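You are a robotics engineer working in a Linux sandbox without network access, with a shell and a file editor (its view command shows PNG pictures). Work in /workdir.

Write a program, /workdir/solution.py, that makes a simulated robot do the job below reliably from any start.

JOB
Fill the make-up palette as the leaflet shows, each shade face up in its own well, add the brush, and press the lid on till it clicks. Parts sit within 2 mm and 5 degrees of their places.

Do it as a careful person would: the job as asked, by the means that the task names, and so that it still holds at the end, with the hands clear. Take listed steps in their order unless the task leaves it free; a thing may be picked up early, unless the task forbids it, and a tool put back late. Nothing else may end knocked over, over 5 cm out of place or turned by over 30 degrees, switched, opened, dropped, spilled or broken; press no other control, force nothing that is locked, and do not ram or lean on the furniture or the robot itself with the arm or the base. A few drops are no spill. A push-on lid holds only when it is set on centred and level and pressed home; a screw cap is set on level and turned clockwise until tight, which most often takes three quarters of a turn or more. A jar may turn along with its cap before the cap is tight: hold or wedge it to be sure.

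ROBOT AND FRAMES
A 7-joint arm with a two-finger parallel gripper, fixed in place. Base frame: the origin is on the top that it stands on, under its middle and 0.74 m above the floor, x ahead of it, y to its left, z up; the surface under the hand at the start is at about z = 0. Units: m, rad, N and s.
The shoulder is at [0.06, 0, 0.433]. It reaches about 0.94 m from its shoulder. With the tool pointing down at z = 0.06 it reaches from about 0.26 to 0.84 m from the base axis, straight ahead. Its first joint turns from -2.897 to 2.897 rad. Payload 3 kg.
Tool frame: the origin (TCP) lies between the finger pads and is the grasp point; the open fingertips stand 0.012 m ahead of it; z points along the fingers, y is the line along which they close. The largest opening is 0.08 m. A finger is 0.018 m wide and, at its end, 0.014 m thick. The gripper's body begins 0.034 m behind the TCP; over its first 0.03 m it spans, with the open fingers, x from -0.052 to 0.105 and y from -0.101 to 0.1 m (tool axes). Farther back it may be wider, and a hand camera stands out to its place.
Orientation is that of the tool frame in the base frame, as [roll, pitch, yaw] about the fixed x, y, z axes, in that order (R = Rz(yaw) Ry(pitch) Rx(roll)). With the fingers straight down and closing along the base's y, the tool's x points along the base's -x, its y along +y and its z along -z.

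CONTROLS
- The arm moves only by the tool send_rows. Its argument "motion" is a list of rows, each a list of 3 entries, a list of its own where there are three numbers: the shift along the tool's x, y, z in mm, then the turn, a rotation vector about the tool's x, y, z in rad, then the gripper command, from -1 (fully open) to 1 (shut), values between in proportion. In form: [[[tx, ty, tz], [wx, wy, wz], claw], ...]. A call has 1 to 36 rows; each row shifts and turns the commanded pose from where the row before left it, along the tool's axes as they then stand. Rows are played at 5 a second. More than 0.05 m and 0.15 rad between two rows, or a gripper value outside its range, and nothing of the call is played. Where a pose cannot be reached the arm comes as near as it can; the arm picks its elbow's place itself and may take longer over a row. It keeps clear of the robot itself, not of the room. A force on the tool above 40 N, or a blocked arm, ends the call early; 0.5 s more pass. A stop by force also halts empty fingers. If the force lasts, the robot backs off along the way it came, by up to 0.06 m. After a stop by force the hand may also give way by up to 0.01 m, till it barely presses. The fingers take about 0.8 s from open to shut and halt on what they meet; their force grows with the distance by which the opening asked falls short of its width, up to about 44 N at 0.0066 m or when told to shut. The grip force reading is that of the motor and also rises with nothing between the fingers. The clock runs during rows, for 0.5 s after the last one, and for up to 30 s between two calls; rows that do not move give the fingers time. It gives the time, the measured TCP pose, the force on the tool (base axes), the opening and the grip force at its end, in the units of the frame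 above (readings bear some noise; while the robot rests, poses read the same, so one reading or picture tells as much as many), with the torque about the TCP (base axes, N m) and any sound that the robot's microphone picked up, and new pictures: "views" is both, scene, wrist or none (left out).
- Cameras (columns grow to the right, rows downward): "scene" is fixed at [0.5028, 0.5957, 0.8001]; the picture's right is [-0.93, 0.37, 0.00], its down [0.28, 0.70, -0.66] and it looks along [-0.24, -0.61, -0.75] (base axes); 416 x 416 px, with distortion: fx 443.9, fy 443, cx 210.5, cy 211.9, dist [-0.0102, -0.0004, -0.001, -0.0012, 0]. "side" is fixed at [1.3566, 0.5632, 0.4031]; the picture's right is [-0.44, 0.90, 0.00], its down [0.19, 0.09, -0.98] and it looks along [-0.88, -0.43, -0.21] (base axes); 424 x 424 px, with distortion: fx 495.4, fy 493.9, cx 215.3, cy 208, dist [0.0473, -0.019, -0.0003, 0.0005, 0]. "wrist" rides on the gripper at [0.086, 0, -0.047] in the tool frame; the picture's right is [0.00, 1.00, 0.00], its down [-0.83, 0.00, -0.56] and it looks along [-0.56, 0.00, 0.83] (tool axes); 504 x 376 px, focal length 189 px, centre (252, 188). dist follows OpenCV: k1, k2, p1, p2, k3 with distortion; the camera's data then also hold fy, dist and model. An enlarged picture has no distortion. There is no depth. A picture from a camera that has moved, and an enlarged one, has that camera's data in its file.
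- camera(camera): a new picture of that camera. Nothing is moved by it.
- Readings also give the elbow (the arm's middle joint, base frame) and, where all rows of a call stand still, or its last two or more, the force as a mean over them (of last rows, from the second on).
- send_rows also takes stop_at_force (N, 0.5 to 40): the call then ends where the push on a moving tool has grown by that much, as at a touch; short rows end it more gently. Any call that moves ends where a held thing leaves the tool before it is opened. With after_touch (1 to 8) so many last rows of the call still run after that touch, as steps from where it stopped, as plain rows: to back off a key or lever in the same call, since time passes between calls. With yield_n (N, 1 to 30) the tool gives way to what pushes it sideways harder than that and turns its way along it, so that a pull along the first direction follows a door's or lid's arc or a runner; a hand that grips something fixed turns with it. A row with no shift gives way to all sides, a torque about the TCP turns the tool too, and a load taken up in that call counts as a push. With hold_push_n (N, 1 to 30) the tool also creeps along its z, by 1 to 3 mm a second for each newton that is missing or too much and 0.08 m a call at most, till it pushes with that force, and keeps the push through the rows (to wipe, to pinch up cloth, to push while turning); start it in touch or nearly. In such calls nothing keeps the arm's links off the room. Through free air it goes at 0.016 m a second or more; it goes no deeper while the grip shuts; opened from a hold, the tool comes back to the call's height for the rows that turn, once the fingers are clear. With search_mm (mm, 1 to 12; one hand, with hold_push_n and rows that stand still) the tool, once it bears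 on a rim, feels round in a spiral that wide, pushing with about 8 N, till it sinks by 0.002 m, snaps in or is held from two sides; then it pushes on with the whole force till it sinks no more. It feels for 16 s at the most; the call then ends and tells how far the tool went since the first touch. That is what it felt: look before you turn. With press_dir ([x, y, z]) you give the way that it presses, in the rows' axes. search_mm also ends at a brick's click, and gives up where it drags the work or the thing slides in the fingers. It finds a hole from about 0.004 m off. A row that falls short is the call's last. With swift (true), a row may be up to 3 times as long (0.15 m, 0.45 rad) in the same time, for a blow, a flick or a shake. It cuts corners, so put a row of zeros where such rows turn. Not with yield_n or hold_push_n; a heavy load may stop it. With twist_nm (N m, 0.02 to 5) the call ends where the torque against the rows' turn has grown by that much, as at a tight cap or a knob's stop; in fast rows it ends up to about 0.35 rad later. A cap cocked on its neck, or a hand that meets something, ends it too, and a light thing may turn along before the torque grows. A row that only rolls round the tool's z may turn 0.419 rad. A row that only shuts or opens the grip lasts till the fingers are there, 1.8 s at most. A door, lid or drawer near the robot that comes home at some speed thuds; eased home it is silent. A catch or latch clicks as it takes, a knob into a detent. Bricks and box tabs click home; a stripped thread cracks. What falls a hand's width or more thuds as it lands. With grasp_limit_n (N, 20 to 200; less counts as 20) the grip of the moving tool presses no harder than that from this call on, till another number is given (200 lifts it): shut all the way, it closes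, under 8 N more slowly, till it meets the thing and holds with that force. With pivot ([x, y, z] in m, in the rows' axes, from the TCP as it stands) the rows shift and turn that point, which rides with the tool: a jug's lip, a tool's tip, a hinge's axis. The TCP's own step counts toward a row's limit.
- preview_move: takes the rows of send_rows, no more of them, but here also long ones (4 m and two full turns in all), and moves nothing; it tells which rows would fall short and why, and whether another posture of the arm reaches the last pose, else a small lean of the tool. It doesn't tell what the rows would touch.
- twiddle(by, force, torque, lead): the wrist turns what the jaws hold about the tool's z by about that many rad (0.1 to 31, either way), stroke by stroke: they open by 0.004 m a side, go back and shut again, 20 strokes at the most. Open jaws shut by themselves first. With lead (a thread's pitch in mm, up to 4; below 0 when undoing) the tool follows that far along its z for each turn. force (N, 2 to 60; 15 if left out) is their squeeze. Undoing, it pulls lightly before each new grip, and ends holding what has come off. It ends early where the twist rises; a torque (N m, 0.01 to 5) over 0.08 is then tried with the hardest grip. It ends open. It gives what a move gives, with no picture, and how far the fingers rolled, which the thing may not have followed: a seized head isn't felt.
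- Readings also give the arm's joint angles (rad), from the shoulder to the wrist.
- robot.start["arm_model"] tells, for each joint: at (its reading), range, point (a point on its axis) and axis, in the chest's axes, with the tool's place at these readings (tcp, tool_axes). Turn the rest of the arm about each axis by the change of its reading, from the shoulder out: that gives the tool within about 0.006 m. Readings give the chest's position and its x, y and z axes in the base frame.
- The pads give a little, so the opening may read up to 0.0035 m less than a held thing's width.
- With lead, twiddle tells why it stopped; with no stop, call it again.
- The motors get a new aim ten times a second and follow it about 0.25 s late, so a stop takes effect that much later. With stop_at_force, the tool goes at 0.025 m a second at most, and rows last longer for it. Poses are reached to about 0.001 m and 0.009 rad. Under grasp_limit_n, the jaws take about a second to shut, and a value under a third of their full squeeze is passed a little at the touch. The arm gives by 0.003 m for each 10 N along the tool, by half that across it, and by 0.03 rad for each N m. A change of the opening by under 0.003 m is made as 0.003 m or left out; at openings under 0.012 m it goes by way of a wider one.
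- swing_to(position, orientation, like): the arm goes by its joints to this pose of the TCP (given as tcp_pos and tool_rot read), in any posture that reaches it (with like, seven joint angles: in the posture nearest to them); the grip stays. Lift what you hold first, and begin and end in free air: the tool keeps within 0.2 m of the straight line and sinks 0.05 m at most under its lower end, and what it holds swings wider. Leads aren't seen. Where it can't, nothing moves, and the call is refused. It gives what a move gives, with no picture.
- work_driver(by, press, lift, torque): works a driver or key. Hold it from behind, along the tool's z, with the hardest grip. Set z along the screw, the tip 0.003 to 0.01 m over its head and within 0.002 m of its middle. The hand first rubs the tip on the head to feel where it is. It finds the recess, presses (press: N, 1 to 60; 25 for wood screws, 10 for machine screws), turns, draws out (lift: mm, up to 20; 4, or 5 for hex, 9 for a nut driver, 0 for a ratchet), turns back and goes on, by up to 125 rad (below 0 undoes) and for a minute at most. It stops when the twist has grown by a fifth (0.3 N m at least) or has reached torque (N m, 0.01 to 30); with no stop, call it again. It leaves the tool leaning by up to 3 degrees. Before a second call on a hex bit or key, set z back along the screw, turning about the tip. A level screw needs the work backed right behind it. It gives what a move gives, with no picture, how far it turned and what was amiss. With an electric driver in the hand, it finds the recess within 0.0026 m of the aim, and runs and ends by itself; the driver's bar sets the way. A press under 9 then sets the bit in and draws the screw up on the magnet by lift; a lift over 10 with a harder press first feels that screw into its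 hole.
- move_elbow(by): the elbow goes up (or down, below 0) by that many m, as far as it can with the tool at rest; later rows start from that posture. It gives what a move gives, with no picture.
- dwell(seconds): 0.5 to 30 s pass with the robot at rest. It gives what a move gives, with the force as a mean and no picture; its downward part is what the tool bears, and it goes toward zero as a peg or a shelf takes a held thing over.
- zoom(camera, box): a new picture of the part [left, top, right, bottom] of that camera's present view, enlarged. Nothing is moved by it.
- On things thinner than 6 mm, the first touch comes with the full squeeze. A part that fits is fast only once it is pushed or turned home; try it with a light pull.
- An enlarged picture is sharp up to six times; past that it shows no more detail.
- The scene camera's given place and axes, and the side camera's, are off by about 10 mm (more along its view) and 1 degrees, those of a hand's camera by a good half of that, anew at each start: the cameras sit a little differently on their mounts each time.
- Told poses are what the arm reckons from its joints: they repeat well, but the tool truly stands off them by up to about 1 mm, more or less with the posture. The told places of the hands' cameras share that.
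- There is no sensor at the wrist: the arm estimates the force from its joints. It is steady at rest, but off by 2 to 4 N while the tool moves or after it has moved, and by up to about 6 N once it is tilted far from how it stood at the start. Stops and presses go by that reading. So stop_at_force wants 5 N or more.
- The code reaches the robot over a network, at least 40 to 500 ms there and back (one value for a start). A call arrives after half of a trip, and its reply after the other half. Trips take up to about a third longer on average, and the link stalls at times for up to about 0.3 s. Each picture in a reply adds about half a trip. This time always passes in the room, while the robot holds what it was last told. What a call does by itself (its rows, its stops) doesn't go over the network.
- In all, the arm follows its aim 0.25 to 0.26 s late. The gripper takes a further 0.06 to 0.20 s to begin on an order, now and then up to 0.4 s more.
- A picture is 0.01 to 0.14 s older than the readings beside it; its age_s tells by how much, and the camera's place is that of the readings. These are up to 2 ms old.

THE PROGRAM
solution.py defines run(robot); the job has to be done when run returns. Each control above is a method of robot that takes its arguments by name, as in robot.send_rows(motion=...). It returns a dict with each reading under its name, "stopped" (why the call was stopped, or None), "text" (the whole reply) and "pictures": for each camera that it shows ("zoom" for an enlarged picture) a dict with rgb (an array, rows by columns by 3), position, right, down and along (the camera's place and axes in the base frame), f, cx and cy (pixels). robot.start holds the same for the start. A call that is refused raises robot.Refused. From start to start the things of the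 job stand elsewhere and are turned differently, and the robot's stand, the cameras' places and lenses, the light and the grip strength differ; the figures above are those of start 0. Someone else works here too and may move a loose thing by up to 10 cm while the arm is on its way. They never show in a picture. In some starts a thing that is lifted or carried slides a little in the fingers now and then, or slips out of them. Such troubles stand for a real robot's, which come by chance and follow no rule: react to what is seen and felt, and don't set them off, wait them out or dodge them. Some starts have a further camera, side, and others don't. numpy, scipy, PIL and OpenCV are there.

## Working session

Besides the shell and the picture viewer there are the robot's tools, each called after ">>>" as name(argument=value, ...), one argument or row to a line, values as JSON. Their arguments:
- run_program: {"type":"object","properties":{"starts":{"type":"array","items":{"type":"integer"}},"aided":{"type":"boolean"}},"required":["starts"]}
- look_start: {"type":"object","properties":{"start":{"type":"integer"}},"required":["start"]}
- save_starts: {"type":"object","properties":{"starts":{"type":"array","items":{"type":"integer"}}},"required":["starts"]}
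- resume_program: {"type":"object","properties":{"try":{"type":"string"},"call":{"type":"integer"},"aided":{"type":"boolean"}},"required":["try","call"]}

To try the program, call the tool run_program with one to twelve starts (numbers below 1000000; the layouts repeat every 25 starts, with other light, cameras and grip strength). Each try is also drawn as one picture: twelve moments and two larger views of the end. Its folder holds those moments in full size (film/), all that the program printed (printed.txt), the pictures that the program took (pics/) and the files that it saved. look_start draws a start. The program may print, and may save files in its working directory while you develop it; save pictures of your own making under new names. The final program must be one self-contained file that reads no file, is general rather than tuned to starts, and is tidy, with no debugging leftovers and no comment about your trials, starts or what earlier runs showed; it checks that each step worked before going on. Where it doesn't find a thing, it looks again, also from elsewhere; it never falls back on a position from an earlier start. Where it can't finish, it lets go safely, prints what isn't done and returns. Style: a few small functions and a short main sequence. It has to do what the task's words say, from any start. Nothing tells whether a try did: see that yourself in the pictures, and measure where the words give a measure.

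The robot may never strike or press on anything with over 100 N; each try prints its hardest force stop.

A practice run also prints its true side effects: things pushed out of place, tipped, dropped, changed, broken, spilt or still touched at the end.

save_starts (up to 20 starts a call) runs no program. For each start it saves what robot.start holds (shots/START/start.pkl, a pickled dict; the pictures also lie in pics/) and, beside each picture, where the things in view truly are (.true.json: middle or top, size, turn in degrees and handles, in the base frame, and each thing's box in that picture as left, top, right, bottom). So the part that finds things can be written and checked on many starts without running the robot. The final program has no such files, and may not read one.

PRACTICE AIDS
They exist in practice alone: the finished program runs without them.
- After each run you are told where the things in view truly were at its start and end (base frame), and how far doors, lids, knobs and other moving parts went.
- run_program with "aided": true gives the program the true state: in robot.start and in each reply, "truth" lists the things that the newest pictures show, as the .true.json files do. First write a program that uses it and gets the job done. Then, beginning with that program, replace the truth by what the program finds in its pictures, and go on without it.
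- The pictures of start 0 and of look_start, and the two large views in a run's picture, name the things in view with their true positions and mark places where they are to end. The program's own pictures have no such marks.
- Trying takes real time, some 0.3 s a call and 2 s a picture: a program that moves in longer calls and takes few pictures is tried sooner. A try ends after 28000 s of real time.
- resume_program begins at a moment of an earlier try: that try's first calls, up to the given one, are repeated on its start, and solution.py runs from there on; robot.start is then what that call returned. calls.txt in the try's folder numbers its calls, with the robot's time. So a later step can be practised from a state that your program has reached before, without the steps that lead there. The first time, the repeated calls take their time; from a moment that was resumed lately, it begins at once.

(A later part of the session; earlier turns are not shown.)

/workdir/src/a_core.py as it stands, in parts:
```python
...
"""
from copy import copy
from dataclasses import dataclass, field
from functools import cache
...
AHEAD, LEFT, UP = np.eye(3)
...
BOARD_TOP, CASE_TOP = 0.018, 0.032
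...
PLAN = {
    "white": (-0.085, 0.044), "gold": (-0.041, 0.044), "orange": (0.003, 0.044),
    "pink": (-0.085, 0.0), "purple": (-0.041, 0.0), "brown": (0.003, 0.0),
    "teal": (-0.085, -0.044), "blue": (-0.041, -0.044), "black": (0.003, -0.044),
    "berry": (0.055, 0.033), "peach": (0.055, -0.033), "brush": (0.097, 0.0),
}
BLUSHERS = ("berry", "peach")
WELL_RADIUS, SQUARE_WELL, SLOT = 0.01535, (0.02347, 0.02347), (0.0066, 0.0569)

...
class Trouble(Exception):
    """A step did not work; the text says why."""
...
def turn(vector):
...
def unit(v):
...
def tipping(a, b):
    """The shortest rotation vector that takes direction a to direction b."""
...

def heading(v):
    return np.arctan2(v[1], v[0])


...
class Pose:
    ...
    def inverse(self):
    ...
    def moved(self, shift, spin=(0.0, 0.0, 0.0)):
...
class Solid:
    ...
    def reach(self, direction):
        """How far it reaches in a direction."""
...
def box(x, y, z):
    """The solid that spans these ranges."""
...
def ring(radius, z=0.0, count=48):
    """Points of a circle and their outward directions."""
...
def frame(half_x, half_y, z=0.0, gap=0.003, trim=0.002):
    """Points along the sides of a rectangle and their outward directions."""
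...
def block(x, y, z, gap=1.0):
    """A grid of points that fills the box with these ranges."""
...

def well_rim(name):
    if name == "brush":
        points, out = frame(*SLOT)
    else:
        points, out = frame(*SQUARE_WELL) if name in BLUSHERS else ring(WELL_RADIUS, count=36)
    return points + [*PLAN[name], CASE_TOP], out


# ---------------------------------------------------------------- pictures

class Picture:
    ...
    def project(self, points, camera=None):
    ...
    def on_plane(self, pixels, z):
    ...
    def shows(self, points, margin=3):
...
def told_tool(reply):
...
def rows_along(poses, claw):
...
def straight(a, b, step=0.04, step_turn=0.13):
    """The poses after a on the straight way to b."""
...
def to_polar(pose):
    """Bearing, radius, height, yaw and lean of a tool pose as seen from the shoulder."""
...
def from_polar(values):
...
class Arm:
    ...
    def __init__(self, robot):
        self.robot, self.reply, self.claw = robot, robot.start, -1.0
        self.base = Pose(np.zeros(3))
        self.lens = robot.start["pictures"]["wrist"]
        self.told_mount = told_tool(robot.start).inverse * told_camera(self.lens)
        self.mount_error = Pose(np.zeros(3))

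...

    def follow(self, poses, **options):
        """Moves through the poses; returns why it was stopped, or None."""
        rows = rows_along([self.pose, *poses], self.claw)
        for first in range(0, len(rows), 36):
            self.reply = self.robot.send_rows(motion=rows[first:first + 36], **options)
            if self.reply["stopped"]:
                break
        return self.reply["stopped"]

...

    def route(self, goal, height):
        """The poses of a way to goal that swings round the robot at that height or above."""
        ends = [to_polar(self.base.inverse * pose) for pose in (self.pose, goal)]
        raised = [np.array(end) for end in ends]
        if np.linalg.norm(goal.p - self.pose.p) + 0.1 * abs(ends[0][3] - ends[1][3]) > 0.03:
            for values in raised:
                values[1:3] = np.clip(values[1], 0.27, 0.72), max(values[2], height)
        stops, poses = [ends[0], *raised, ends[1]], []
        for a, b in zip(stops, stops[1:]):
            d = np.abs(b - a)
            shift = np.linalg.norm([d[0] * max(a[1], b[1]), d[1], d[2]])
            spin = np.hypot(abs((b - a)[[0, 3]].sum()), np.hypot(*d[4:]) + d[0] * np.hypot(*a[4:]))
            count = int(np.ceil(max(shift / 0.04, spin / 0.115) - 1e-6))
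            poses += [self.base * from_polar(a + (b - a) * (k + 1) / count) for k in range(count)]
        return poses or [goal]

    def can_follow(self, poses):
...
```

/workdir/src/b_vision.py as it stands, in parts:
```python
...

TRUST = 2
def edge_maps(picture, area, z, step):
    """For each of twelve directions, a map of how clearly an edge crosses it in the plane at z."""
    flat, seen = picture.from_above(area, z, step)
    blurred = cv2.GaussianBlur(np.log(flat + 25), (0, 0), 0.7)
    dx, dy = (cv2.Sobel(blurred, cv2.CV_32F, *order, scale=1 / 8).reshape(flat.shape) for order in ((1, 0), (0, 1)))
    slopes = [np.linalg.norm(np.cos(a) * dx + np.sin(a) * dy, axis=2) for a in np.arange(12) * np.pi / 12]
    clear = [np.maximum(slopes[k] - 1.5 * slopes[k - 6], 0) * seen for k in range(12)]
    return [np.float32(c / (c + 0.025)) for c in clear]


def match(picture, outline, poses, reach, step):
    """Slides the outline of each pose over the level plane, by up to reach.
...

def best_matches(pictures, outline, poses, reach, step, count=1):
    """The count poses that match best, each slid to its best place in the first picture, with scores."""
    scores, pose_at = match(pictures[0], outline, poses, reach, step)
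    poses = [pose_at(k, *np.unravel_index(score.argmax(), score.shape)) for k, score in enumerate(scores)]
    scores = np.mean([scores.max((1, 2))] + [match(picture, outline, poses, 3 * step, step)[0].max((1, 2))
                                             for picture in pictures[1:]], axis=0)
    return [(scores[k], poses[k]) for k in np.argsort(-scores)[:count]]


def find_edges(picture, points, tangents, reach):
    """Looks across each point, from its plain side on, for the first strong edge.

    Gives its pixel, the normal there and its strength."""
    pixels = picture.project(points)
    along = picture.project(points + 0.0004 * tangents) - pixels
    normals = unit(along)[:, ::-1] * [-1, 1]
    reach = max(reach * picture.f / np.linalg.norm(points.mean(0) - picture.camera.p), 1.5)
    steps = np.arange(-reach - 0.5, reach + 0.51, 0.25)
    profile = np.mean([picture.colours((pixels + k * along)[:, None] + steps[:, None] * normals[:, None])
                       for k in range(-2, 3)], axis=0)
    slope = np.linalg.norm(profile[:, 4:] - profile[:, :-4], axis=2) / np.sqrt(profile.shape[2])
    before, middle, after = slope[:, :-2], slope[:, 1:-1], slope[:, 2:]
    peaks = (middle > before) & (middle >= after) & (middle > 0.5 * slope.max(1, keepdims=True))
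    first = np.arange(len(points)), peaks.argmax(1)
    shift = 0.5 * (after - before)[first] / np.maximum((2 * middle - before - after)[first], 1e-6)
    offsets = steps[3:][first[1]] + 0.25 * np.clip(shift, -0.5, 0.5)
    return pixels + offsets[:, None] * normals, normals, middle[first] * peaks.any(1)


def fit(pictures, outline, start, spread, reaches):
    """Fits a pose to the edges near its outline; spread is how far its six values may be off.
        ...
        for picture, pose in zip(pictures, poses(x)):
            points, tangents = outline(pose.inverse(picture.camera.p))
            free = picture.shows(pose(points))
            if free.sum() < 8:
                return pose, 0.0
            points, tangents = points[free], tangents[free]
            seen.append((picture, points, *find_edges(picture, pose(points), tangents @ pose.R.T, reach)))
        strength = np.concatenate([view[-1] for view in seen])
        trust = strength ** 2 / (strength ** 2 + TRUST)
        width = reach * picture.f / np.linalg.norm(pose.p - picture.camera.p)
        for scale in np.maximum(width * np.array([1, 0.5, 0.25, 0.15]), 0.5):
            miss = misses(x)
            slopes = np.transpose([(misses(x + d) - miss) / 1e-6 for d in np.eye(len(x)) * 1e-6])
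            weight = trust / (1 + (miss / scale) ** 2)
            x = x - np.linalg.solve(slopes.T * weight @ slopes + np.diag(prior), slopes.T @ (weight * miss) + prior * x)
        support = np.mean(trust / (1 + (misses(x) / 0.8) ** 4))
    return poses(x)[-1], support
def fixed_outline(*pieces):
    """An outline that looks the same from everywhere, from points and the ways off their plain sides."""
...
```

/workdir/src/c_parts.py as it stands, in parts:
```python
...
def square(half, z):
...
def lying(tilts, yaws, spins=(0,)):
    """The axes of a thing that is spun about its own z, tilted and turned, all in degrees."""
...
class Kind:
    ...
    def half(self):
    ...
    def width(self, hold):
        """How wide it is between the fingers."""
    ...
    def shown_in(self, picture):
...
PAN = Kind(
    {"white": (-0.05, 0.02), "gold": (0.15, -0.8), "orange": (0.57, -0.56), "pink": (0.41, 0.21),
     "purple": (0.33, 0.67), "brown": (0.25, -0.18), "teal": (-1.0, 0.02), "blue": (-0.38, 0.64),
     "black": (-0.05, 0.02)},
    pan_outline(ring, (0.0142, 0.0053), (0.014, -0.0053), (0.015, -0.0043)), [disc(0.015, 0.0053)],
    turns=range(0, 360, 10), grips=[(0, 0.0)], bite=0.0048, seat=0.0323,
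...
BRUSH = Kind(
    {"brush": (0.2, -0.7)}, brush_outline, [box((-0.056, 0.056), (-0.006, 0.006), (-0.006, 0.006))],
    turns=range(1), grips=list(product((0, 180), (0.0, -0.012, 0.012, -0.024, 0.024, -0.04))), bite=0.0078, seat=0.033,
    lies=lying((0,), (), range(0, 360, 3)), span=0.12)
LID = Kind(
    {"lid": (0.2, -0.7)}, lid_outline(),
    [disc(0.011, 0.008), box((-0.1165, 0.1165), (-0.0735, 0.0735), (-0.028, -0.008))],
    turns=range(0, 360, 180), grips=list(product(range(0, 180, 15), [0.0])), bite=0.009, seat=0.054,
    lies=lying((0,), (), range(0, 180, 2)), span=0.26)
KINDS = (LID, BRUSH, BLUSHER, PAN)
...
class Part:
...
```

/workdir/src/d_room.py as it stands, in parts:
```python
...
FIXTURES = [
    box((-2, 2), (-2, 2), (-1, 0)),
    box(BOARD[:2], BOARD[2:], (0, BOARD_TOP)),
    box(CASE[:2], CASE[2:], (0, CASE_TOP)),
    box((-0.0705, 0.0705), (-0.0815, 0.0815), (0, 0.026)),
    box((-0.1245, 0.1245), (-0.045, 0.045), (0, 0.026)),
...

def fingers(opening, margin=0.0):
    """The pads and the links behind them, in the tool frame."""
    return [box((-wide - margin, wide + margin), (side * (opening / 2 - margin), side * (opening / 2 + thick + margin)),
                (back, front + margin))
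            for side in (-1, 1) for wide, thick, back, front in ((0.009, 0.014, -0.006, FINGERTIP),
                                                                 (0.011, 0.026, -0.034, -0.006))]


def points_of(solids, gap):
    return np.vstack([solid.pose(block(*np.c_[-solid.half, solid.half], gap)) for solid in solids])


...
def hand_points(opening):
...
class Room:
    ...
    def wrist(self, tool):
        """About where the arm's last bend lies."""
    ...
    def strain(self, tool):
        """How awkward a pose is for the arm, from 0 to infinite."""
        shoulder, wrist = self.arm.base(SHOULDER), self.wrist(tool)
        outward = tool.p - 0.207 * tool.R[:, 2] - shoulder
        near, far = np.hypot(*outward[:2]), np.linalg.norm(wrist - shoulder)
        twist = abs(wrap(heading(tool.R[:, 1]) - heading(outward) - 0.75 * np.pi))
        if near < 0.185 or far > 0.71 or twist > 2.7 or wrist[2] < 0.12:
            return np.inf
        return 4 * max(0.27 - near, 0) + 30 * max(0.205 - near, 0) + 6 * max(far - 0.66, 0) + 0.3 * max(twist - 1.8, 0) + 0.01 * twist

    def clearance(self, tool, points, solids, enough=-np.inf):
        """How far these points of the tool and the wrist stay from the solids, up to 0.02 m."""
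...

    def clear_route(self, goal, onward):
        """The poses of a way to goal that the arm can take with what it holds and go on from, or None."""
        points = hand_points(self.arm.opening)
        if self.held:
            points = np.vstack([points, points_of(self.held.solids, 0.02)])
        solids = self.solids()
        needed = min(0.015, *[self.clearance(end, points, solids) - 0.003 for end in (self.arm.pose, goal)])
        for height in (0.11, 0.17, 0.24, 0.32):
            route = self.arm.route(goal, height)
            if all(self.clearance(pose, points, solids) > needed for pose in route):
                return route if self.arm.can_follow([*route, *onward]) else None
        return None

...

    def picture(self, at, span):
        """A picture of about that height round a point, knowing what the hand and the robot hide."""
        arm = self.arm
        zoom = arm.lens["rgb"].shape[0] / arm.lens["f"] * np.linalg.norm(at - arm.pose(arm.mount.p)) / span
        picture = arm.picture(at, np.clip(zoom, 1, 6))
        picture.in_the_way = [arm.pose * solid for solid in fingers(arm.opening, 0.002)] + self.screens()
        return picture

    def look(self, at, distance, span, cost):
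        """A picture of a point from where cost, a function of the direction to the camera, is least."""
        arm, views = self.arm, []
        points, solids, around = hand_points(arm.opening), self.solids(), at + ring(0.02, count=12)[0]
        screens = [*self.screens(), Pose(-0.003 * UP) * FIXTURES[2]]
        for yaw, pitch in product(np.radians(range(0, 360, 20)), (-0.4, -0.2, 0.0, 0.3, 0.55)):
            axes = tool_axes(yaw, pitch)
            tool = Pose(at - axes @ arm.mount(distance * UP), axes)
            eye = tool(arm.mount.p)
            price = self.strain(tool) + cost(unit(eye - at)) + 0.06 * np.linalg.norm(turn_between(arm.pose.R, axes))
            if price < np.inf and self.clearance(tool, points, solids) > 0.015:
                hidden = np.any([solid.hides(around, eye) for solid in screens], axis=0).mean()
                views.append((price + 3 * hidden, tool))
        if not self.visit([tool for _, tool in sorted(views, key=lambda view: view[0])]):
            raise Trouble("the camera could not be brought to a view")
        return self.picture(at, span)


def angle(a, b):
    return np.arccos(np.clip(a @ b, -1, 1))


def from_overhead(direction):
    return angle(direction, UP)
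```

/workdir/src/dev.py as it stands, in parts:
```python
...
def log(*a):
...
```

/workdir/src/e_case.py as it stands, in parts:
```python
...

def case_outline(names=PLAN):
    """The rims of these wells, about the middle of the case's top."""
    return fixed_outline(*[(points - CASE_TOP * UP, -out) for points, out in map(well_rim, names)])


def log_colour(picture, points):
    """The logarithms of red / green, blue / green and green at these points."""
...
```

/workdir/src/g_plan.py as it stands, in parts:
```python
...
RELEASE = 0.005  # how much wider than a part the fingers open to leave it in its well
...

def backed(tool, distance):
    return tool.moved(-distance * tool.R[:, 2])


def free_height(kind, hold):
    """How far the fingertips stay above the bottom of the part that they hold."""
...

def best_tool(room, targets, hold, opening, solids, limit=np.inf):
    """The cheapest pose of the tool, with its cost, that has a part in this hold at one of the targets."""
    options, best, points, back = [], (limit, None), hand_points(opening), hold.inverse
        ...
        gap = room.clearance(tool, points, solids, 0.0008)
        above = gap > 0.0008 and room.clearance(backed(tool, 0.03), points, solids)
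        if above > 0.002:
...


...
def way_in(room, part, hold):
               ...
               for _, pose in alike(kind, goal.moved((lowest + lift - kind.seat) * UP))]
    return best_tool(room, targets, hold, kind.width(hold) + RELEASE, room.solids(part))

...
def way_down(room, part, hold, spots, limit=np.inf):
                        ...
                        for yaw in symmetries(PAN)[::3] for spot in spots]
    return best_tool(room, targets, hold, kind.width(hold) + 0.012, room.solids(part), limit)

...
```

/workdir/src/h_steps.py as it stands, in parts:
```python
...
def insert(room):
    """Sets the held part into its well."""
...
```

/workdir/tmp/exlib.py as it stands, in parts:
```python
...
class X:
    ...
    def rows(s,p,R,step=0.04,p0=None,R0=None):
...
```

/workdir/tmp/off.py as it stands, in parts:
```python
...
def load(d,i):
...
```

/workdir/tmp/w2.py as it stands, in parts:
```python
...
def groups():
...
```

```bash
cd /workdir; cp -r src tmp/src_v1; python3 - <<'E'
import re
def sub(f,a,b,n=1):
    s=open(f).read(); assert a in s,(f,a); open(f,'w').write(s.replace(a,b))
A='src/a_core.py'
sub(A,'''        self.base = Pose(np.zeros(3))
        self.lens''','''        self.base, self.heard = Pose(np.zeros(3)), ""
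        self.lens''')
s=open(A).read()
i,j=s.index('    def follow(self'),s.index('    def route(self')
s=s[:i]+'''    def send(self, rows, **options):
        """Plays the rows and notes what was heard; returns why they were stopped, or None."""
        for first in range(0, len(rows), 36):
            self.reply = self.robot.send_rows(motion=rows[first:first + 36], **options)
            self.heard += str(self.reply.get("heard", ""))
            log('      !', self.reply["stopped"], self.reply.get("heard")) if self.reply["stopped"] or self.reply.get("heard") else 0
            if self.reply["stopped"]:
                break
        return self.reply["stopped"]

    def follow(self, poses, **options):
        return self.send(rows_along([self.pose, *poses], self.claw), **options)

    def go(self, goal, step=0.03, **options):
        return self.follow(straight(self.pose, goal, step), **options)

    def set_jaws(self, opening, **options):
        self.claw = float(np.clip(1 - opening / 0.04, -1, 1))
        self.follow([self.pose] * 2, **options)

    def press_down(self, force, **options):
        self.follow([self.pose] * 8, hold_push_n=force, press_dir=list(-self.pose.R[2]), **options)

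    @property
    def twisted(self):
        """Whether the elbow has swung far to the side."""
        return abs(self.reply["joint angles"][2]) > 0.8

    def untwist(self):
        """Swings the elbow back to the top, with the tool where it is."""
        bearing, _, _, yaw, *_ = to_polar(told_tool(self.reply))
        log('   untwist', np.array(self.reply["joint angles"]), self.reply["t"])
        with suppress(self.robot.Refused):
            self.reply = self.robot.swing_to(position=list(self.reply["tcp_pos"]), orientation=list(self.reply["tool_rot"]),
                                             like=[bearing, 0.0, 0.0, 2.5, 0.0, 0.6, -yaw])
        log('        ->', np.array(self.reply["joint angles"]), self.reply["t"], self.reply["stopped"])

'''+s[j:]
s=s.replace('''                values[1:3] = np.clip(values[1], 0.27, 0.72), max(values[2], height)''','''                nearest = 0.33 + 0.2 * max(-values[5], 0)
                values[1:3] = np.clip(values[1], nearest, 0.72), max(values[2], height)''')
s=s.replace("from copy import copy\n","from contextlib import suppress\nfrom copy import copy\n")
s=s.replace('''def heading(v):''','''def angle(a, b):
    return np.arccos(np.clip(a @ b, -1, 1))


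def heading(v):''')
open(A,'w').write(s)

B='src/b_vision.py'
s=open(B).read()
i,j=s.index('def best_matches('),s.index('def find_edges(')
s=s[:i]+'''def best_matches(pictures, outline, poses, reach, step, count=1):
    """The count poses that match best, each slid to its best place, with their scores."""
    scores, pose_at = match(pictures[0], outline, poses, reach, step)
    for picture in pictures[1:]:
        scores += maximum_filter(match(picture, outline, poses, reach, step)[0], (1, 5, 5))
    best = scores.max((1, 2)) / len(pictures)
    return [(best[k], pose_at(k, *np.unravel_index(scores[k].argmax(), scores[k].shape)))
            for k in np.argsort(-best)[:count]]


'''+s[j:]
s=s.replace("TRUST = 2\n","").replace("+ TRUST)","+ 2)")
open(B,'w').write(s)

D='src/d_room.py'
sub(D,'''    return np.vstack([solid.pose(block(*np.c_[-solid.half, solid.half], gap)) for solid in solids])
''','''    points = []
    for solid in solids:
        grid = block(*np.c_[-solid.half, solid.half], gap)
        if solid.round:
            grid[:, :2] /= np.maximum(np.hypot(*grid.T[:2]) / solid.half[0], 1)[:, None]
        points.append(solid.pose(grid))
    return np.vstack(points)
''')
sub(D,'''        if near < 0.185 or far > 0.71 or twist > 2.7 or wrist[2] < 0.12:
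            return np.inf
        return 4 * max(0.27 - near, 0) + 30 * max(0.205 - near, 0) + 6 * max(far - 0.66, 0) + 0.3 * max(twist - 1.8, 0) + 0.01 * twist
''','''        if near < 0.185 or not 0.17 < far < 0.71 or twist > 2.7 or wrist[2] < 0.12:
            return np.inf
        excess = np.maximum([0.27 - near, 0.205 - near, 0.245 - far, far - 0.66, twist - 1.8, twist], 0)
        return excess @ [4, 30, 15, 6, 0.3, 0.01]
''')
s=open(D).read()
i,j=s.index('    def clear_route('),s.index('    def picture(self')
s=s[:i]+'''    def moving_points(self):
        """Points of the hand and of what it holds, in the tool frame."""
        held = [points_of(self.held.solids, 0.015)] if self.held else []
        return np.vstack([hand_points(self.arm.opening), *held])

    def clear_route(self, goal, onward):
        """The poses of a low way to goal that the arm can take and go on from, or None."""
        points, solids = self.moving_points(), self.solids()
        start, end = (self.clearance(pose, points, solids) for pose in (self.arm.pose, goal))
        for height in (0.08, 0.11, 0.17, 0.24, 0.32) if end > 0.001 else ():
            route = self.arm.route(goal, height)
            if all(self.clearance(pose, points, solids) > min(start, end, 0.018) - 0.003 for pose in route):
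                return route if self.arm.can_follow([*route, *onward]) else None
        return None

    def travel(self, goals, onward=()):
        """Goes to the first of the goals that the arm can reach; tells whether there was one."""
        for goal in goals[:12]:
            route = self.clear_route(goal, onward)
            log('   visit', goal.p, 'ok' if route else 'no')
            if route:
                stopped = self.arm.follow(route)
                log('      q', np.array(self.arm.reply["joint angles"]))
                if stopped:
                    raise Trouble(f"the arm was stopped on its way ({stopped})")
                return True
        return False

    def untwist(self):
        """Takes the hand to free air and brings the arm back to its upright posture."""
        bearing, _, _, yaw, *_ = to_polar(self.arm.base.inverse * self.arm.pose)
        if self.travel([self.arm.base * from_polar([bearing, 0.34, z, yaw, 0, 0]) for z in (0.22, 0.3)]):
            self.arm.untwist()

    def visit(self, goals, onward=()):
        """Travels to one of the goals, from an upright posture if need be."""
        if self.arm.twisted and not self.held:
            self.untwist()
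        if self.travel(goals, onward):
            return True
        if self.arm.twisted:
            self.untwist()
            return self.travel(goals, onward)
        return False

    def withdraw(self):
        """Draws the hand up and back by the way that is clearest."""
        start, points, solids, ways = self.arm.pose, self.moving_points(), self.solids(), []
        for rise in (0.025, 0.008, 0.055, 0.0):
            lifted = start.moved(rise * UP)
            ways.append([*straight(start, lifted, 0.007), *straight(lifted, backed(lifted, 0.055 - rise), 0.012)])
        self.arm.follow(min(ways, key=lambda way: round(sum(
            max(0.002 - self.clearance(pose, points, solids), 0) for pose in way[1:]), 3)))

'''+s[j:]
s=s.replace("price = self.strain(tool) + cost(","price = 3 * self.strain(tool) + cost(")
s=s.replace('''def angle(a, b):
    return np.arccos(np.clip(a @ b, -1, 1))


''','')
s=s.replace('''def fingers(opening''','''def backed(tool, distance):
    return tool.moved(-distance * tool.R[:, 2])


def fingers(opening''')
open(D,'w').write(s)

G='src/g_plan.py'
sub(G,'''def backed(tool, distance):
    return tool.moved(-distance * tool.R[:, 2])


''','')
sub(G,'''def best_tool(room, targets, hold, opening, solids, limit=np.inf):
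    """The cheapest pose of the tool, with its cost, that has a part in this hold at one of the targets."""''','''def best_tool(room, targets, hold, opening, solids, limit=np.inf, approach=backed):
    """The cheapest pose of the tool, with its cost, that has a part in this hold at one of the targets."""''')
sub(G,"room.clearance(backed(tool, 0.03), points, solids)","min(room.clearance(approach(tool, d), points, solids) for d in (0.025, 0.055))")
sub(G,"kind.width(hold) + RELEASE, room.solids(part))","kind.width(hold) + RELEASE, room.solids(part), approach=raised)")
sub(G,"kind.width(hold) + 0.012, room.solids(part), limit)","kind.width(hold) + 0.012, room.solids(part), limit, raised)")
sub(D,'''def fingers(opening''','''def raised(tool, height):
    return tool.moved(height * UP)


def fingers(opening''')

E_='src/e_case.py'
sub(E_,'''def case_outline(names=PLAN):
    """The rims of these wells, about the middle of the case's top."""
    return fixed_outline(*[(points - CASE_TOP * UP, -out) for points, out in map(well_rim, names)])
''','''def case_outline(filled=()):
    """The rims of the empty wells and the faces in the filled ones, about the middle of the case's top."""
    face_up = PAN.seat + PAN.half[2] - CASE_TOP
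    pieces = []
    for name, (x, y) in PLAN.items():
        if name not in filled:
            points, out = frame(*SLOT) if name == "brush" else square(SQUARE_WELL, 0) if name in BLUSHERS else ring(WELL_RADIUS, 0, 36)
            pieces.append((points + [x, y, 0], -out))
        elif name != "brush":
            points, out = square(0.02225, face_up) if name in BLUSHERS else ring(0.0142, face_up, 36)
            pieces.append((points + [x, y, 0], out))
    return fixed_outline(*pieces)
''')
s=open(A).read()
i,j=s.index('def well_rim('),s.index('# ---------------------------------------------------------------- pictures')
s=s[:i]+s[j:]
s=s.replace("0.01535, (0.02347, 0.02347), (0.0066","0.01535, 0.02347, (0.0066")
open(A,'w').write(s)
E
cat > src/f_find.py <<'E'
# ---------------------------------------------------------------- finding the parts

WORK_AREA = box((-0.46, 0.46), (-0.26, 0.215), (-1, 1))
SURVEY = [np.array([x, y, BOARD_TOP]) for k, x in enumerate(np.linspace(0.34, -0.34, 5))
          for y in (0.115, -0.095)[::(-1) ** k]]
SIDES = (UP, unit(UP - 0.7 * AHEAD), unit(UP + 0.7 * AHEAD), unit(UP + 0.7 * LEFT))
WELL_FLOOR = Pose(-0.005 * UP) * FIXTURES[2]
CLOSING_IN = np.array([3, 3, 2, 1, 0.7])  # the reaches of a fit, in steps


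def ground(at):
    """The height of the table, the board or the case under a point."""
    return max(solid.reach(UP) for solid in FIXTURES[:3] if solid.distance(at * [1, 1, 0]) <= 0)


def supports(room):
    """What a part may rest on."""
    return [*FIXTURES[:2], WELL_FLOOR, *FIXTURES[3:], *[solid for part in room.parts for solid in part.solids]]


def rests(room, kind, pose):
    """Whether a part in this pose would neither float nor be sunk in something."""
    points = points_of(Part(kind, pose).solids, 0.008)
    return -0.0035 < min(solid.distance(points).min() for solid in supports(room)) < 0.008


def visible_end(picture, pose):
    """1 if the camera looks straight at a part's face, -1 if at its bottom."""
    return unit(pose.inverse(picture.camera.p))[2]


def turned_over(pose):
    return Pose(pose.p, pose.R @ turn(np.pi * AHEAD))


def shade(room, kind, picture, pose):
    """The name that fits the colour of a part's end that is in view, or None. Bare metal passes as white."""
    end = np.sign(visible_end(picture, pose)) * kind.half[2]
    if kind is BRUSH:
        patch = block((0.02, 0.032), (-0.004, 0.004), (0.004, 0.004), 0.002)
    else:
        patch = np.vstack([ring(kind.half[1] * share, end, 12)[0] for share in (0.25, 0.5, 0.7)])
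    patch = pose(patch)[picture.shows(pose(patch))]
    if not len(patch):
        return None
    colour = log_colour(picture, patch) - room.case_colour
    shades = {"white": PAN.shades["white"], **kind.shades}
    name = min(shades, key=lambda name: np.linalg.norm(colour[:2] - shades[name]))
    around = log_colour(picture, pose(ring(1.35 * kind.half[1], end)[0])) - room.case_colour
    log('   shade', name, colour.astype(float), float(colour[2] - around[2]))
    if np.linalg.norm(colour[:2] - shades[name]) > 0.3:
        return None
    return "black" if name == "white" and colour[2] - around[2] < -0.65 else name


def shows_bottom(picture, pose):
    """Whether the end of a round pan that is seen at a slant has the chamfer of a bottom."""
    ends = sorted([pose, turned_over(pose)], key=lambda pose: visible_end(picture, pose))
    bottom, face = (fit([picture], PAN.outline, end, [0.002] * 3 + [0.1] * 3, 0.0007 * CLOSING_IN)[1] for end in ends)
    log('   bottom?', bottom, face, visible_end(picture, pose))
    return bottom > max(face + 0.1, 0.65)


def settled(kind, pose):
    """The pose without a turn that means nothing, and flat on its ground if it nearly is so."""
    axes = pose.R
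    if kind is PAN:
        axes = turn(heading(axes[:, 2]) * UP) @ turn(pose.tilt * LEFT)
    if kind is BRUSH:
        side = unit(np.cross(UP, axes[:, 0]))
        axes = np.c_[axes[:, 0], side, np.cross(axes[:, 0], side)]
    normal = np.sign(axes[2, 2]) * UP
    flat = turn(tipping(axes[:, 2], normal)) @ axes
    height = ground(pose.p) + kind.rise(flat)
    if angle(axes[:, 2], normal) * kind.span < 0.003 and abs(pose.p[2] - height) < 0.002:
        return Pose(np.array([*pose.p[:2], height]), flat)
    return Pose(pose.p, axes)


def best_fit(room, kind, pictures, at, reach):
    """The pose that fits the pictures best, of all the ways in which a part may lie near a point."""
    pictures = [kind.shown_in(picture) for picture in pictures]
    pixel, step = pictures[0].project(at), max(kind.span / 130, 0.001)
    levels = {round(solid.reach(UP), 3) for solid in [*supports(room), FIXTURES[2]]
              if solid.distance(np.array([*at[:2], solid.pose.p[2]])) < kind.span / 2}
    guesses = [Pose(pictures[0].on_plane(pixel, z + kind.rise(axes)), axes) for axes in kind.lies for z in levels]
    fits = [fit(pictures, kind.outline, pose, [0.004] * 3 + [0.15] * 3, step * CLOSING_IN)
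            for _, pose in best_matches(pictures, kind.outline, guesses, reach, step, count=8)]
    return max([(pose, support * rests(room, kind, pose)) for pose, support in fits], key=lambda found: found[1])


def slanting(pose, slant, others):
    """The cost of a view: it should be at this slant to a part's ends and away from the other views."""
    taken = [unit(picture.camera.p - pose.p) for picture in others]
    return lambda direction: (2 * abs(np.arccos(abs(direction @ pose.R[:, 2])) - slant)
                              + sum(max(0.9 - angle(direction, other), 0) for other in taken))


def identify(room, kind, pictures, pose):
    """The part that the pictures show in this pose, or turned over, or None."""
    squarest = max(pictures, key=lambda picture: abs(visible_end(picture, pose)))
    name = shade(room, kind, squarest, pose)
    if kind in (LID, BRUSH):
        return Part(kind, settled(kind, pose), name) if name in kind.shades else None
    if visible_end(squarest, pose) < 0:
        pose = turned_over(pose)
    if kind is PAN:
        slanted = min((picture for picture in pictures if visible_end(picture, pose) > 0),
                      key=lambda picture: abs(visible_end(picture, pose) - 0.6))
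        name = None if shows_bottom(slanted, pose) else name
    if name in kind.shades:
        return Part(kind, settled(kind, pose), name)
    return Part(kind, settled(kind, turned_over(pose)))


def inspect(room, kind, at, reach):
    """Looks closely at a point, from more sides where one is not enough. Gives the part there, or None."""
    distance, span = 0.125 + 0.5 * kind.span, kind.span + 2 * reach
    pictures = [room.look(at, distance, span, lambda direction: abs(from_overhead(direction) - 0.45))]
    pose, support = best_fit(room, kind, pictures, at, reach)
    log('  inspect', list(kind.shades)[0], at, '->', pose.p, np.degrees(pose.tilt), support)
    if kind is PAN and support > 0.8 and settled(kind, pose).tilt == 0:
        name = shade(room, kind, pictures[0], pose)
        if name not in (None, "white"):
            return Part(kind, settled(kind, pose), name)
    if support < 0.6:
        pose = Pose(np.array([*at[:2], ground(at) + kind.rise(np.eye(3))]))
    slant = 0.9 if kind is PAN else 0.5
    pictures.append(room.look(pose.p, distance, span, slanting(pose, slant, pictures)))
    pose, support = best_fit(room, kind, pictures, at, reach)
    log('     2nd', pose.p, np.degrees(pose.tilt), support)
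    if support < 0.42:
        return None
    if kind is PAN and (support < 0.7 or not 0.4 < abs(visible_end(pictures[1], pose)) < 0.75):
        pictures.insert(0, room.look(pose.p, distance, 0.055, slanting(pose, slant, pictures)))
        pose, support = best_fit(room, kind, pictures, pose.p, 0.008)
        log('     3rd', pose.p, np.degrees(pose.tilt), support)
    return identify(room, kind, pictures, pose) if support > 0.42 else None


def find_at(room, kind, at, reach=0.025):
    """Notes and gives the part that lies at a point, if there is one and the camera can get there."""
    with suppress(Trouble):
        part = inspect(room, kind, at, reach)
        if part:
            room.parts = [other for other in room.parts if not part.name or other.name != part.name] + [part]
            log('FOUND', part.name, part.pose.p, np.degrees(part.pose.tilt), np.degrees(heading(part.pose.R[:, 0])))
        return part


def likely_spots(room, kind, picture, at):
    """The points near at where a picture may show a part of that kind, each with its score."""
    picture = copy(kind.shown_in(picture))
    picture.in_the_way = [*picture.in_the_way, *[solid for part in room.parts for solid in part.solids]]
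    lies = lying((0, 50, 90), range(0, 360, 30)) if kind is PAN else kind.lies
    height = BOARD_TOP + kind.rise(np.eye(3)) - (0.006 if kind is PAN else 0)
    step = max(kind.span / 130, 0.0012)
    scores, pose_at = match(picture, kind.outline, [Pose(np.array([*at[:2], height]), axes) for axes in lies], 0.15, step)
    best = scores.max(0)
    peaks = np.argwhere((best == maximum_filter(best, int(0.7 * kind.span / step))) & (best > 0.3))
    spots = [(best[row, column], pose_at(0, row, column).p) for row, column in peaks]
    return [(score - 0.4 * (ground(spot) > BOARD_TOP), spot) for score, spot in spots if WORK_AREA.distance(spot) < 0]


def missing(room, kind):
    return len(kind.shades) - sum(part.kind is kind for part in room.parts)


def search(room, centres, side=UP, patience=5):
    """Takes wide pictures of these points from that side and inspects what may be a missing part."""
    views = []
    for at in centres:
        with suppress(Trouble):
            views.append((room.look(at, 0.33, 0.31, lambda direction: angle(direction, side)), at))
    for kind in (kind for kind in KINDS if missing(room, kind) > 0):
        spots = [spot for picture, at in views for spot in likely_spots(room, kind, picture, at)]
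        tried, misses = [], 0
        for score, spot in sorted(spots, key=lambda spot: -spot[0]):
            if missing(room, kind) <= 0 or misses >= patience:
                break
            known = [solid.distance(spot) - 0.012 for part in room.parts for solid in part.solids]
            if min(known + [np.linalg.norm(spot - other) - 0.02 for other in tried], default=1) > 0:
                log(' spot', score, spot)
                tried.append(spot)
                misses += not find_at(room, kind, spot)


def search_around(room, kind, at):
    """Looks for a part that was last seen at a point."""
    for side in SIDES[:2]:
        if missing(room, kind) > 0:
            search(room, [np.array([*at[:2], BOARD_TOP])], side, patience=3)


def search_everywhere(room):
    """Surveys the work place, from one side after another while a part is missing."""
    for count, side in enumerate(SIDES):
        if any(missing(room, kind) > 0 for kind in KINDS):
            search(room, SURVEY, side, patience=5 + 4 * count)


E
cat > tmp/w6.py <<'E'
__name__='x'
exec(open('/workdir/tmp/w2.py').read())
class R: parts=[]; case_colour=None
for st,name,t,G,at in groups():
    room=R(); 
    d=[x for x in glob.glob('/workdir/runs/012_*') if x.endswith(st)][0]
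    room.case_colour=log_colour(load(d,G and min(int(f[-7:-4]) for f in glob.glob(d+'/p[0-9]*.pkl') if load(d,int(f[-7:-4])).tag)-1),frame(.11,.066,.032)[0])
    spot=G[0].on_plane(G[0].project(at),0.018)+[0.003,-0.002,0]
    t0=time.time(); p1,s1=best_fit(room,PAN,G[:1],spot,0.025)
    print(st,name[:6],t['tilt'],'first',((p1.p-at)*1e3).round(1),round(np.degrees(p1.tilt)),round(s1,2),round(time.time()-t0,1))
    for g in G[1:]:
        t0=time.time(); p2,s2=best_fit(room,PAN,[G[0],g],spot,0.025); t1=time.time()-t0
        L=[]; log=lambda *a: L.append([np.round(v,2).tolist() if not isinstance(v,str) else v.strip() for v in a])
        part=identify(room,PAN,[G[0],g],p2)
        print('     ',((p2.p-at)*1e3).round(1),round(s2,2),part.name,round(np.degrees(part.pose.tilt)),L,round(t1,1))
E
time python3 tmp/w6.py
```

```text
55 white  90 first [1.1 0.  0.3] 91 0.61 0.3
      [0.8 0.3 0.2] 0.61 white 91 [['shade', 'white', [-0.05, -0.01, -0.16], 0.06], ['bottom?', 0.49, 0.65, 0.72]] 0.6
      [ 0.9 -0.2 -0.1] 0.66 white 90 [['shade', 'white', [-0.06, 0.01, 0.11], 0.05], ['bottom?', 0.39, 0.6, 0.29]] 0.6
      [ 0.6 -0.1 -0. ] 0.68 None 90 [['shade', 'white', [-0.01, -0.08, -0.28], -0.71], ['bottom?', 0.83, 0.52, 0.83]] 0.6
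      [ 0.8 -0.2  0. ] 0.67 None 90 [['shade', 'white', [-0.08, 0.01, -0.03], -0.15], ['bottom?', 0.84, 0.46, 0.31]] 0.6
61 white  49 first [ 2.3 -0.9 -1.5] 49 0.72 0.3
      [1.8 0.1 0.6] 0.6 white 49 [['shade', 'white', [-0.04, -0.03, -0.13], 0.31], ['bottom?', 0.55, 0.73, 0.8]] 0.8
      [ 1.4 -0.3  1.7] 0.66 white 49 [['shade', 'white', [-0.04, -0.03, -0.14], 0.29], ['bottom?', 0.57, 0.75, 0.81]] 0.8
      [ 1.3 -0.4  1.6] 0.37 white 44 [['shade', 'white', [-0.04, -0.03, -0.14], 0.27], ['bottom?', 0.56, 0.73, 0.86]] 0.8
      [ 1.6 -0.3  1.5] 0.56 white 50 [['shade', 'white', [-0.04, -0.03, -0.14], 0.29], ['bottom?', 0.57, 0.78, 0.8]] 0.8
63 white  0 first [ 1.  -0.3  0.1] 1 0.76 0.3
      [ 0.6 -0.2 -0.2] 0.63 white 0 [['shade', 'white', [-0.08, 0.05, 0.42], 0.36], ['bottom?', 0.63, 0.59, 0.57]] 0.8
      [ 0.8 -0.3 -0.3] 0.75 white 0 [['shade', 'white', [-0.08, 0.05, 0.42], 0.36], ['bottom?', 0.55, 0.82, 0.54]] 0.7
      [ 0.5 -0.4 -0.7] 0.58 white 0 [['shade', 'white', [-0.08, 0.05, 0.42], 0.36], ['bottom?', 0.62, 0.61, 0.53]] 0.7
      [ 0.7 -0.8 -0.9] 0.52 white 0 [['shade', 'white', [-0.08, 0.05, 0.43], 0.36], ['bottom?', 0.57, 0.46, 0.54]] 0.7
63 brown  90 first [1.5 0.6 0.1] 90 0.87 0.3
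      [1.1 0.4 0.3] 0.82 None 90 [['shade', 'white', [-0.0, -0.08, -0.45], -0.54], ['bottom?', 0.8, 0.5, 0.72]] 0.8
      [1.3 0.7 0.1] 0.87 None 90 [['shade', 'white', [-0.04, -0.04, -0.41], -0.33], ['bottom?', 0.88, 0.33, 0.55]] 0.8
      [1.5 0.8 0.4] 0.89 brown 90 [['shade', 'brown', [0.22, -0.14, -1.28], -0.83], ['bottom?', 0.49, 0.92, 0.55]] 0.8
      [1.3 0.6 0.6] 0.87 brown 90 [['shade', 'brown', [0.23, -0.16, -1.45], -0.93], ['bottom?', 0.52, 0.87, 0.84]] 0.8
64 white  177 first [-0.7 -0.6  3.3] 4 0.54 0.2
      [-0.7  0.1  1.7] 0.67 None 180 [['shade', 'white', [-0.1, 0.06, 0.02], -0.29], ['bottom?', 0.85, 0.61, 0.5]] 0.6
      [-0.7 -0.   1.5] 0.65 None 180 [['shade', 'white', [-0.1, 0.05, 0.02], -0.29], ['bottom?', 0.8, 0.28, 0.55]] 0.6
      [-1.  -0.3  1.2] 0.75 None 180 [['shade', 'white', [-0.1, 0.06, 0.02], -0.29], ['bottom?', 0.94, 0.58, 0.57]] 0.6
      [-0.8 -0.2  1.5] 0.65 None 180 [['shade', 'white', [-0.1, 0.05, 0.02], -0.29], ['bottom?', 0.78, 0.16, 0.66]] 0.6
69 white  0 first [ 0.7  0.2 -1.4] 1 0.68 0.3
      [ 0.4 -0.4 -0.5] 0.62 white 0 [['shade', 'white', [-0.07, 0.03, 0.29], 0.32], ['bottom?', 0.56, 0.61, 0.58]] 0.7
      [ 0.6 -0.3 -0.8] 0.74 white 0 [['shade', 'white', [-0.07, 0.03, 0.29], 0.33], ['bottom?', 0.48, 0.75, 0.55]] 0.7
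      [ 0.5 -0.5 -0.7] 0.62 white 0 [['shade', 'white', [-0.07, 0.03, 0.29], 0.33], ['bottom?', 0.54, 0.59, 0.56]] 0.8
      [ 0.5 -0.5 -0.6] 0.7 white 0 [['shade', 'white', [-0.07, 0.03, 0.29], 0.33], ['bottom?', 0.5, 0.71, 0.55]] 0.8
69 brown  177 first [ 0.1 -0.5  1.5] 177 0.85 0.3
      [ 0.3 -0.8  1. ] 0.84 None 180 [['shade', 'white', [-0.1, 0.07, 0.25], 0.65], ['bottom?', 0.83, 0.45, 0.57]] 0.6
      [ 0.2 -0.8  1.3] 0.86 None 180 [['shade', 'white', [-0.1, 0.07, 0.25], 0.64], ['bottom?', 0.88, 0.22, 0.53]] 0.6
      [ 0.3 -0.8  1.1] 0.84 None 180 [['shade', 'white', [-0.1, 0.07, 0.25], 0.64], ['bottom?', 0.84, 0.63, 0.51]] 0.6
      [ 0.2 -1.2  1.1] 0.87 None 180 [['shade', 'white', [-0.1, 0.11, 0.63], 0.77], ['bottom?', 0.86, 0.66, 0.85]] 0.6
71 orange 177 first [ 1.3 -1.6  2.4] 6 0.69 0.2
      [0.5 0.  1.1] 0.84 None 180 [['shade', 'white', [-0.09, 0.04, 0.06], 0.35], ['bottom?', 0.88, 0.35, 0.57]] 0.6
      [ 0.4 -0.4  1.3] 0.86 None 180 [['shade', 'white', [-0.09, 0.04, 0.06], 0.35], ['bottom?', 0.87, 0.49, 0.53]] 0.6
      [ 0.4 -0.7  1.5] 0.88 None 180 [['shade', 'white', [-0.09, 0.04, 0.06], 0.35], ['bottom?', 0.9, 0.6, 0.48]] 0.6
      [ 0.8 -0.3  1.4] 0.89 None 180 [['shade', 'white', [-0.09, 0.03, 0.06], 0.36], ['bottom?', 0.92, 0.35, 0.5]] 0.6
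84 white  177 first [ 0.6 -0.2  3. ] 2 0.6 0.2
      [1.  0.  1.1] 0.78 None 180 [['shade', 'white', [-0.09, 0.09, -0.1], -0.25], ['bottom?', 0.87, 0.32, 0.58]] 0.6
      [1.5 0.6 0.9] 0.85 None 180 [['shade', 'white', [-0.09, 0.09, -0.1], -0.25], ['bottom?', 0.91, 0.32, 0.55]] 0.6
      [1.1 0.8 1. ] 0.81 None 180 [['shade', 'white', [-0.1, 0.08, -0.1], -0.25], ['bottom?', 0.92, 0.41, 0.5]] 0.6
      [0.8 0.9 1.4] 0.77 None 180 [['shade', 'white', [-0.1, 0.09, -0.11], -0.26], ['bottom?', 0.87, 0.55, 0.53]] 0.6
84 purple 177 first [0.3 0.7 3. ] 27 0.43 0.2
      [1.4 0.3 0.7] 0.76 None 180 [['shade', 'white', [-0.08, 0.08, -0.08], -0.17], ['bottom?', 0.76, 0.55, 0.73]] 0.6
      [0.5 0.1 0.7] 0.82 None 180 [['shade', 'white', [-0.08, 0.08, -0.08], -0.2], ['bottom?', 0.82, 0.5, 0.83]] 0.6
      [ 1.4 -0.2  1.2] 0.8 None 180 [['shade', 'white', [-0.09, 0.08, -0.07], -0.18], ['bottom?', 0.87, 0.66, 0.57]] 0.6
      [ 0.2 -0.8  2.4] 0.53 white 3 [['shade', 'white', [-0.1, 0.09, -0.0], -0.13], ['bottom?', 0.45, 0.51, 0.97]] 0.5
real	0m31.851s
user	0m31.853s
sys	0m0.080s
```

```bash
cd /workdir; python3 - <<'E'
def sub(f,a,b,n=1):
    s=open(f).read(); assert a in s,(f,a); open(f,'w').write(s.replace(a,b))
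F='src/f_find.py'
sub(F,'''return "black" if name == "white" and colour[2] - around[2] < -0.65 else name''','''return "black" if name == "white" and colour[2] < min(around[2] - 0.45, -0.7) else name''')
sub(F,'if name not in (None, "white"):','if name not in (None, "white", "black"):')
sub(F,'max(face + 0.1, 0.65)','max(face + 0.08, 0.7)')
sub('src/b_vision.py','(middle > 0.5 * slope','(middle > FIRST * slope')
sub('src/b_vision.py','def edge_maps','FIRST = 0.5\ndef edge_maps')
E
cat > tmp/w7.py <<'E'
__name__='x'
exec(open('/workdir/tmp/w2.py').read())
np.set_printoptions(suppress=True,precision=2,linewidth=200)
GG=list(groups())
class R: parts=[]
ref={}
for st,name,t,G,at in GG:
    ref[st,name]=best_fit(R,PAN,[G[0],G[2]],at,0.01)[0]
for FIRST in (0.5,0.35,0.25,0.15):
    out={True:[],False:[]}; err=[]
    for st,name,t,G,at in GG:
        p=ref[st,name]
        if (t['tilt']>100)!=(p.tilt>1.75): p=turned_over(p)
        for g in G[1:]:
            v=visible_end(g,p)
            if not .35<abs(v)<.8: continue
            ends=sorted([p,turned_over(p)],key=lambda q:visible_end(g,q))
            r=[fit([g],PAN.outline,e,[0.002]*3+[0.1]*3,0.0007*CLOSING_IN) for e in ends]
            out[bool(v>0)].append((r[0][1],r[1][1])); 
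            if v>0: err.append(np.linalg.norm(r[1][0].p-p.p)*1e3)
    print(FIRST,'faces',np.array(out[True]).T,'err',np.array(err),'\n bottoms',np.array(out[False]).T)
E
python3 tmp/w7.py
```

```text
0.5 faces [[0.46 0.64 0.51 0.59 0.54 0.48 0.58 0.49 0.53 0.5 ]
 [0.64 0.61 0.8  0.59 0.52 0.92 0.58 0.74 0.6  0.73]] err [0.91 0.55 0.24 2.58 3.35 0.35 0.57 0.61 0.54 0.42] 
 bottoms [[0.78 0.88 0.84 0.8  0.94 0.83 0.83 0.88 0.85 0.89 0.87 0.9  0.92 0.87 0.91 0.92 0.86 0.77 0.87]
 [0.52 0.4  0.36 0.34 0.42 0.39 0.46 0.4  0.38 0.32 0.49 0.46 0.33 0.4  0.32 0.41 0.53 0.46 0.62]]
0.35 faces [[0.5  0.6  0.56 0.59 0.59 0.5  0.56 0.45 0.53 0.38]
 [0.64 0.58 0.78 0.64 0.64 0.92 0.54 0.77 0.6  0.66]] err [0.99 1.8  0.53 1.28 1.66 0.35 1.83 0.19 0.54 0.37] 
 bottoms [[0.75 0.87 0.84 0.8  0.94 0.83 0.83 0.86 0.84 0.88 0.85 0.89 0.93 0.86 0.9  0.92 0.87 0.82 0.87]
 [0.49 0.35 0.37 0.29 0.4  0.58 0.48 0.4  0.27 0.42 0.53 0.47 0.32 0.46 0.31 0.36 0.61 0.55 0.6 ]]
0.25 faces [[0.5  0.59 0.56 0.58 0.6  0.49 0.57 0.46 0.5  0.45]
 [0.67 0.57 0.84 0.67 0.71 0.92 0.75 0.78 0.61 0.65]] err [1.4  1.33 0.46 1.11 1.78 0.35 0.43 0.32 0.46 0.4 ] 
 bottoms [[0.76 0.86 0.83 0.8  0.94 0.79 0.84 0.87 0.84 0.87 0.84 0.87 0.93 0.81 0.9  0.91 0.87 0.79 0.82]
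 [0.46 0.5  0.46 0.31 0.38 0.34 0.62 0.3  0.45 0.28 0.49 0.3  0.37 0.5  0.29 0.36 0.53 0.44 0.7 ]]
0.15 faces [[0.45 0.45 0.46 0.54 0.56 0.46 0.5  0.48 0.54 0.53]
 [0.62 0.55 0.51 0.59 0.59 0.91 0.53 0.75 0.51 0.68]] err [1.97 1.84 0.33 1.37 0.63 0.35 0.72 0.24 2.42 0.9 ] 
 bottoms [[0.28 0.85 0.83 0.79 0.91 0.82 0.82 0.87 0.84 0.85 0.81 0.84 0.88 0.75 0.85 0.9  0.81 0.69 0.82]
 [0.27 0.42 0.26 0.29 0.38 0.34 0.25 0.29 0.31 0.4  0.32 0.37 0.37 0.37 0.28 0.32 0.49 0.5  0.71]]
```

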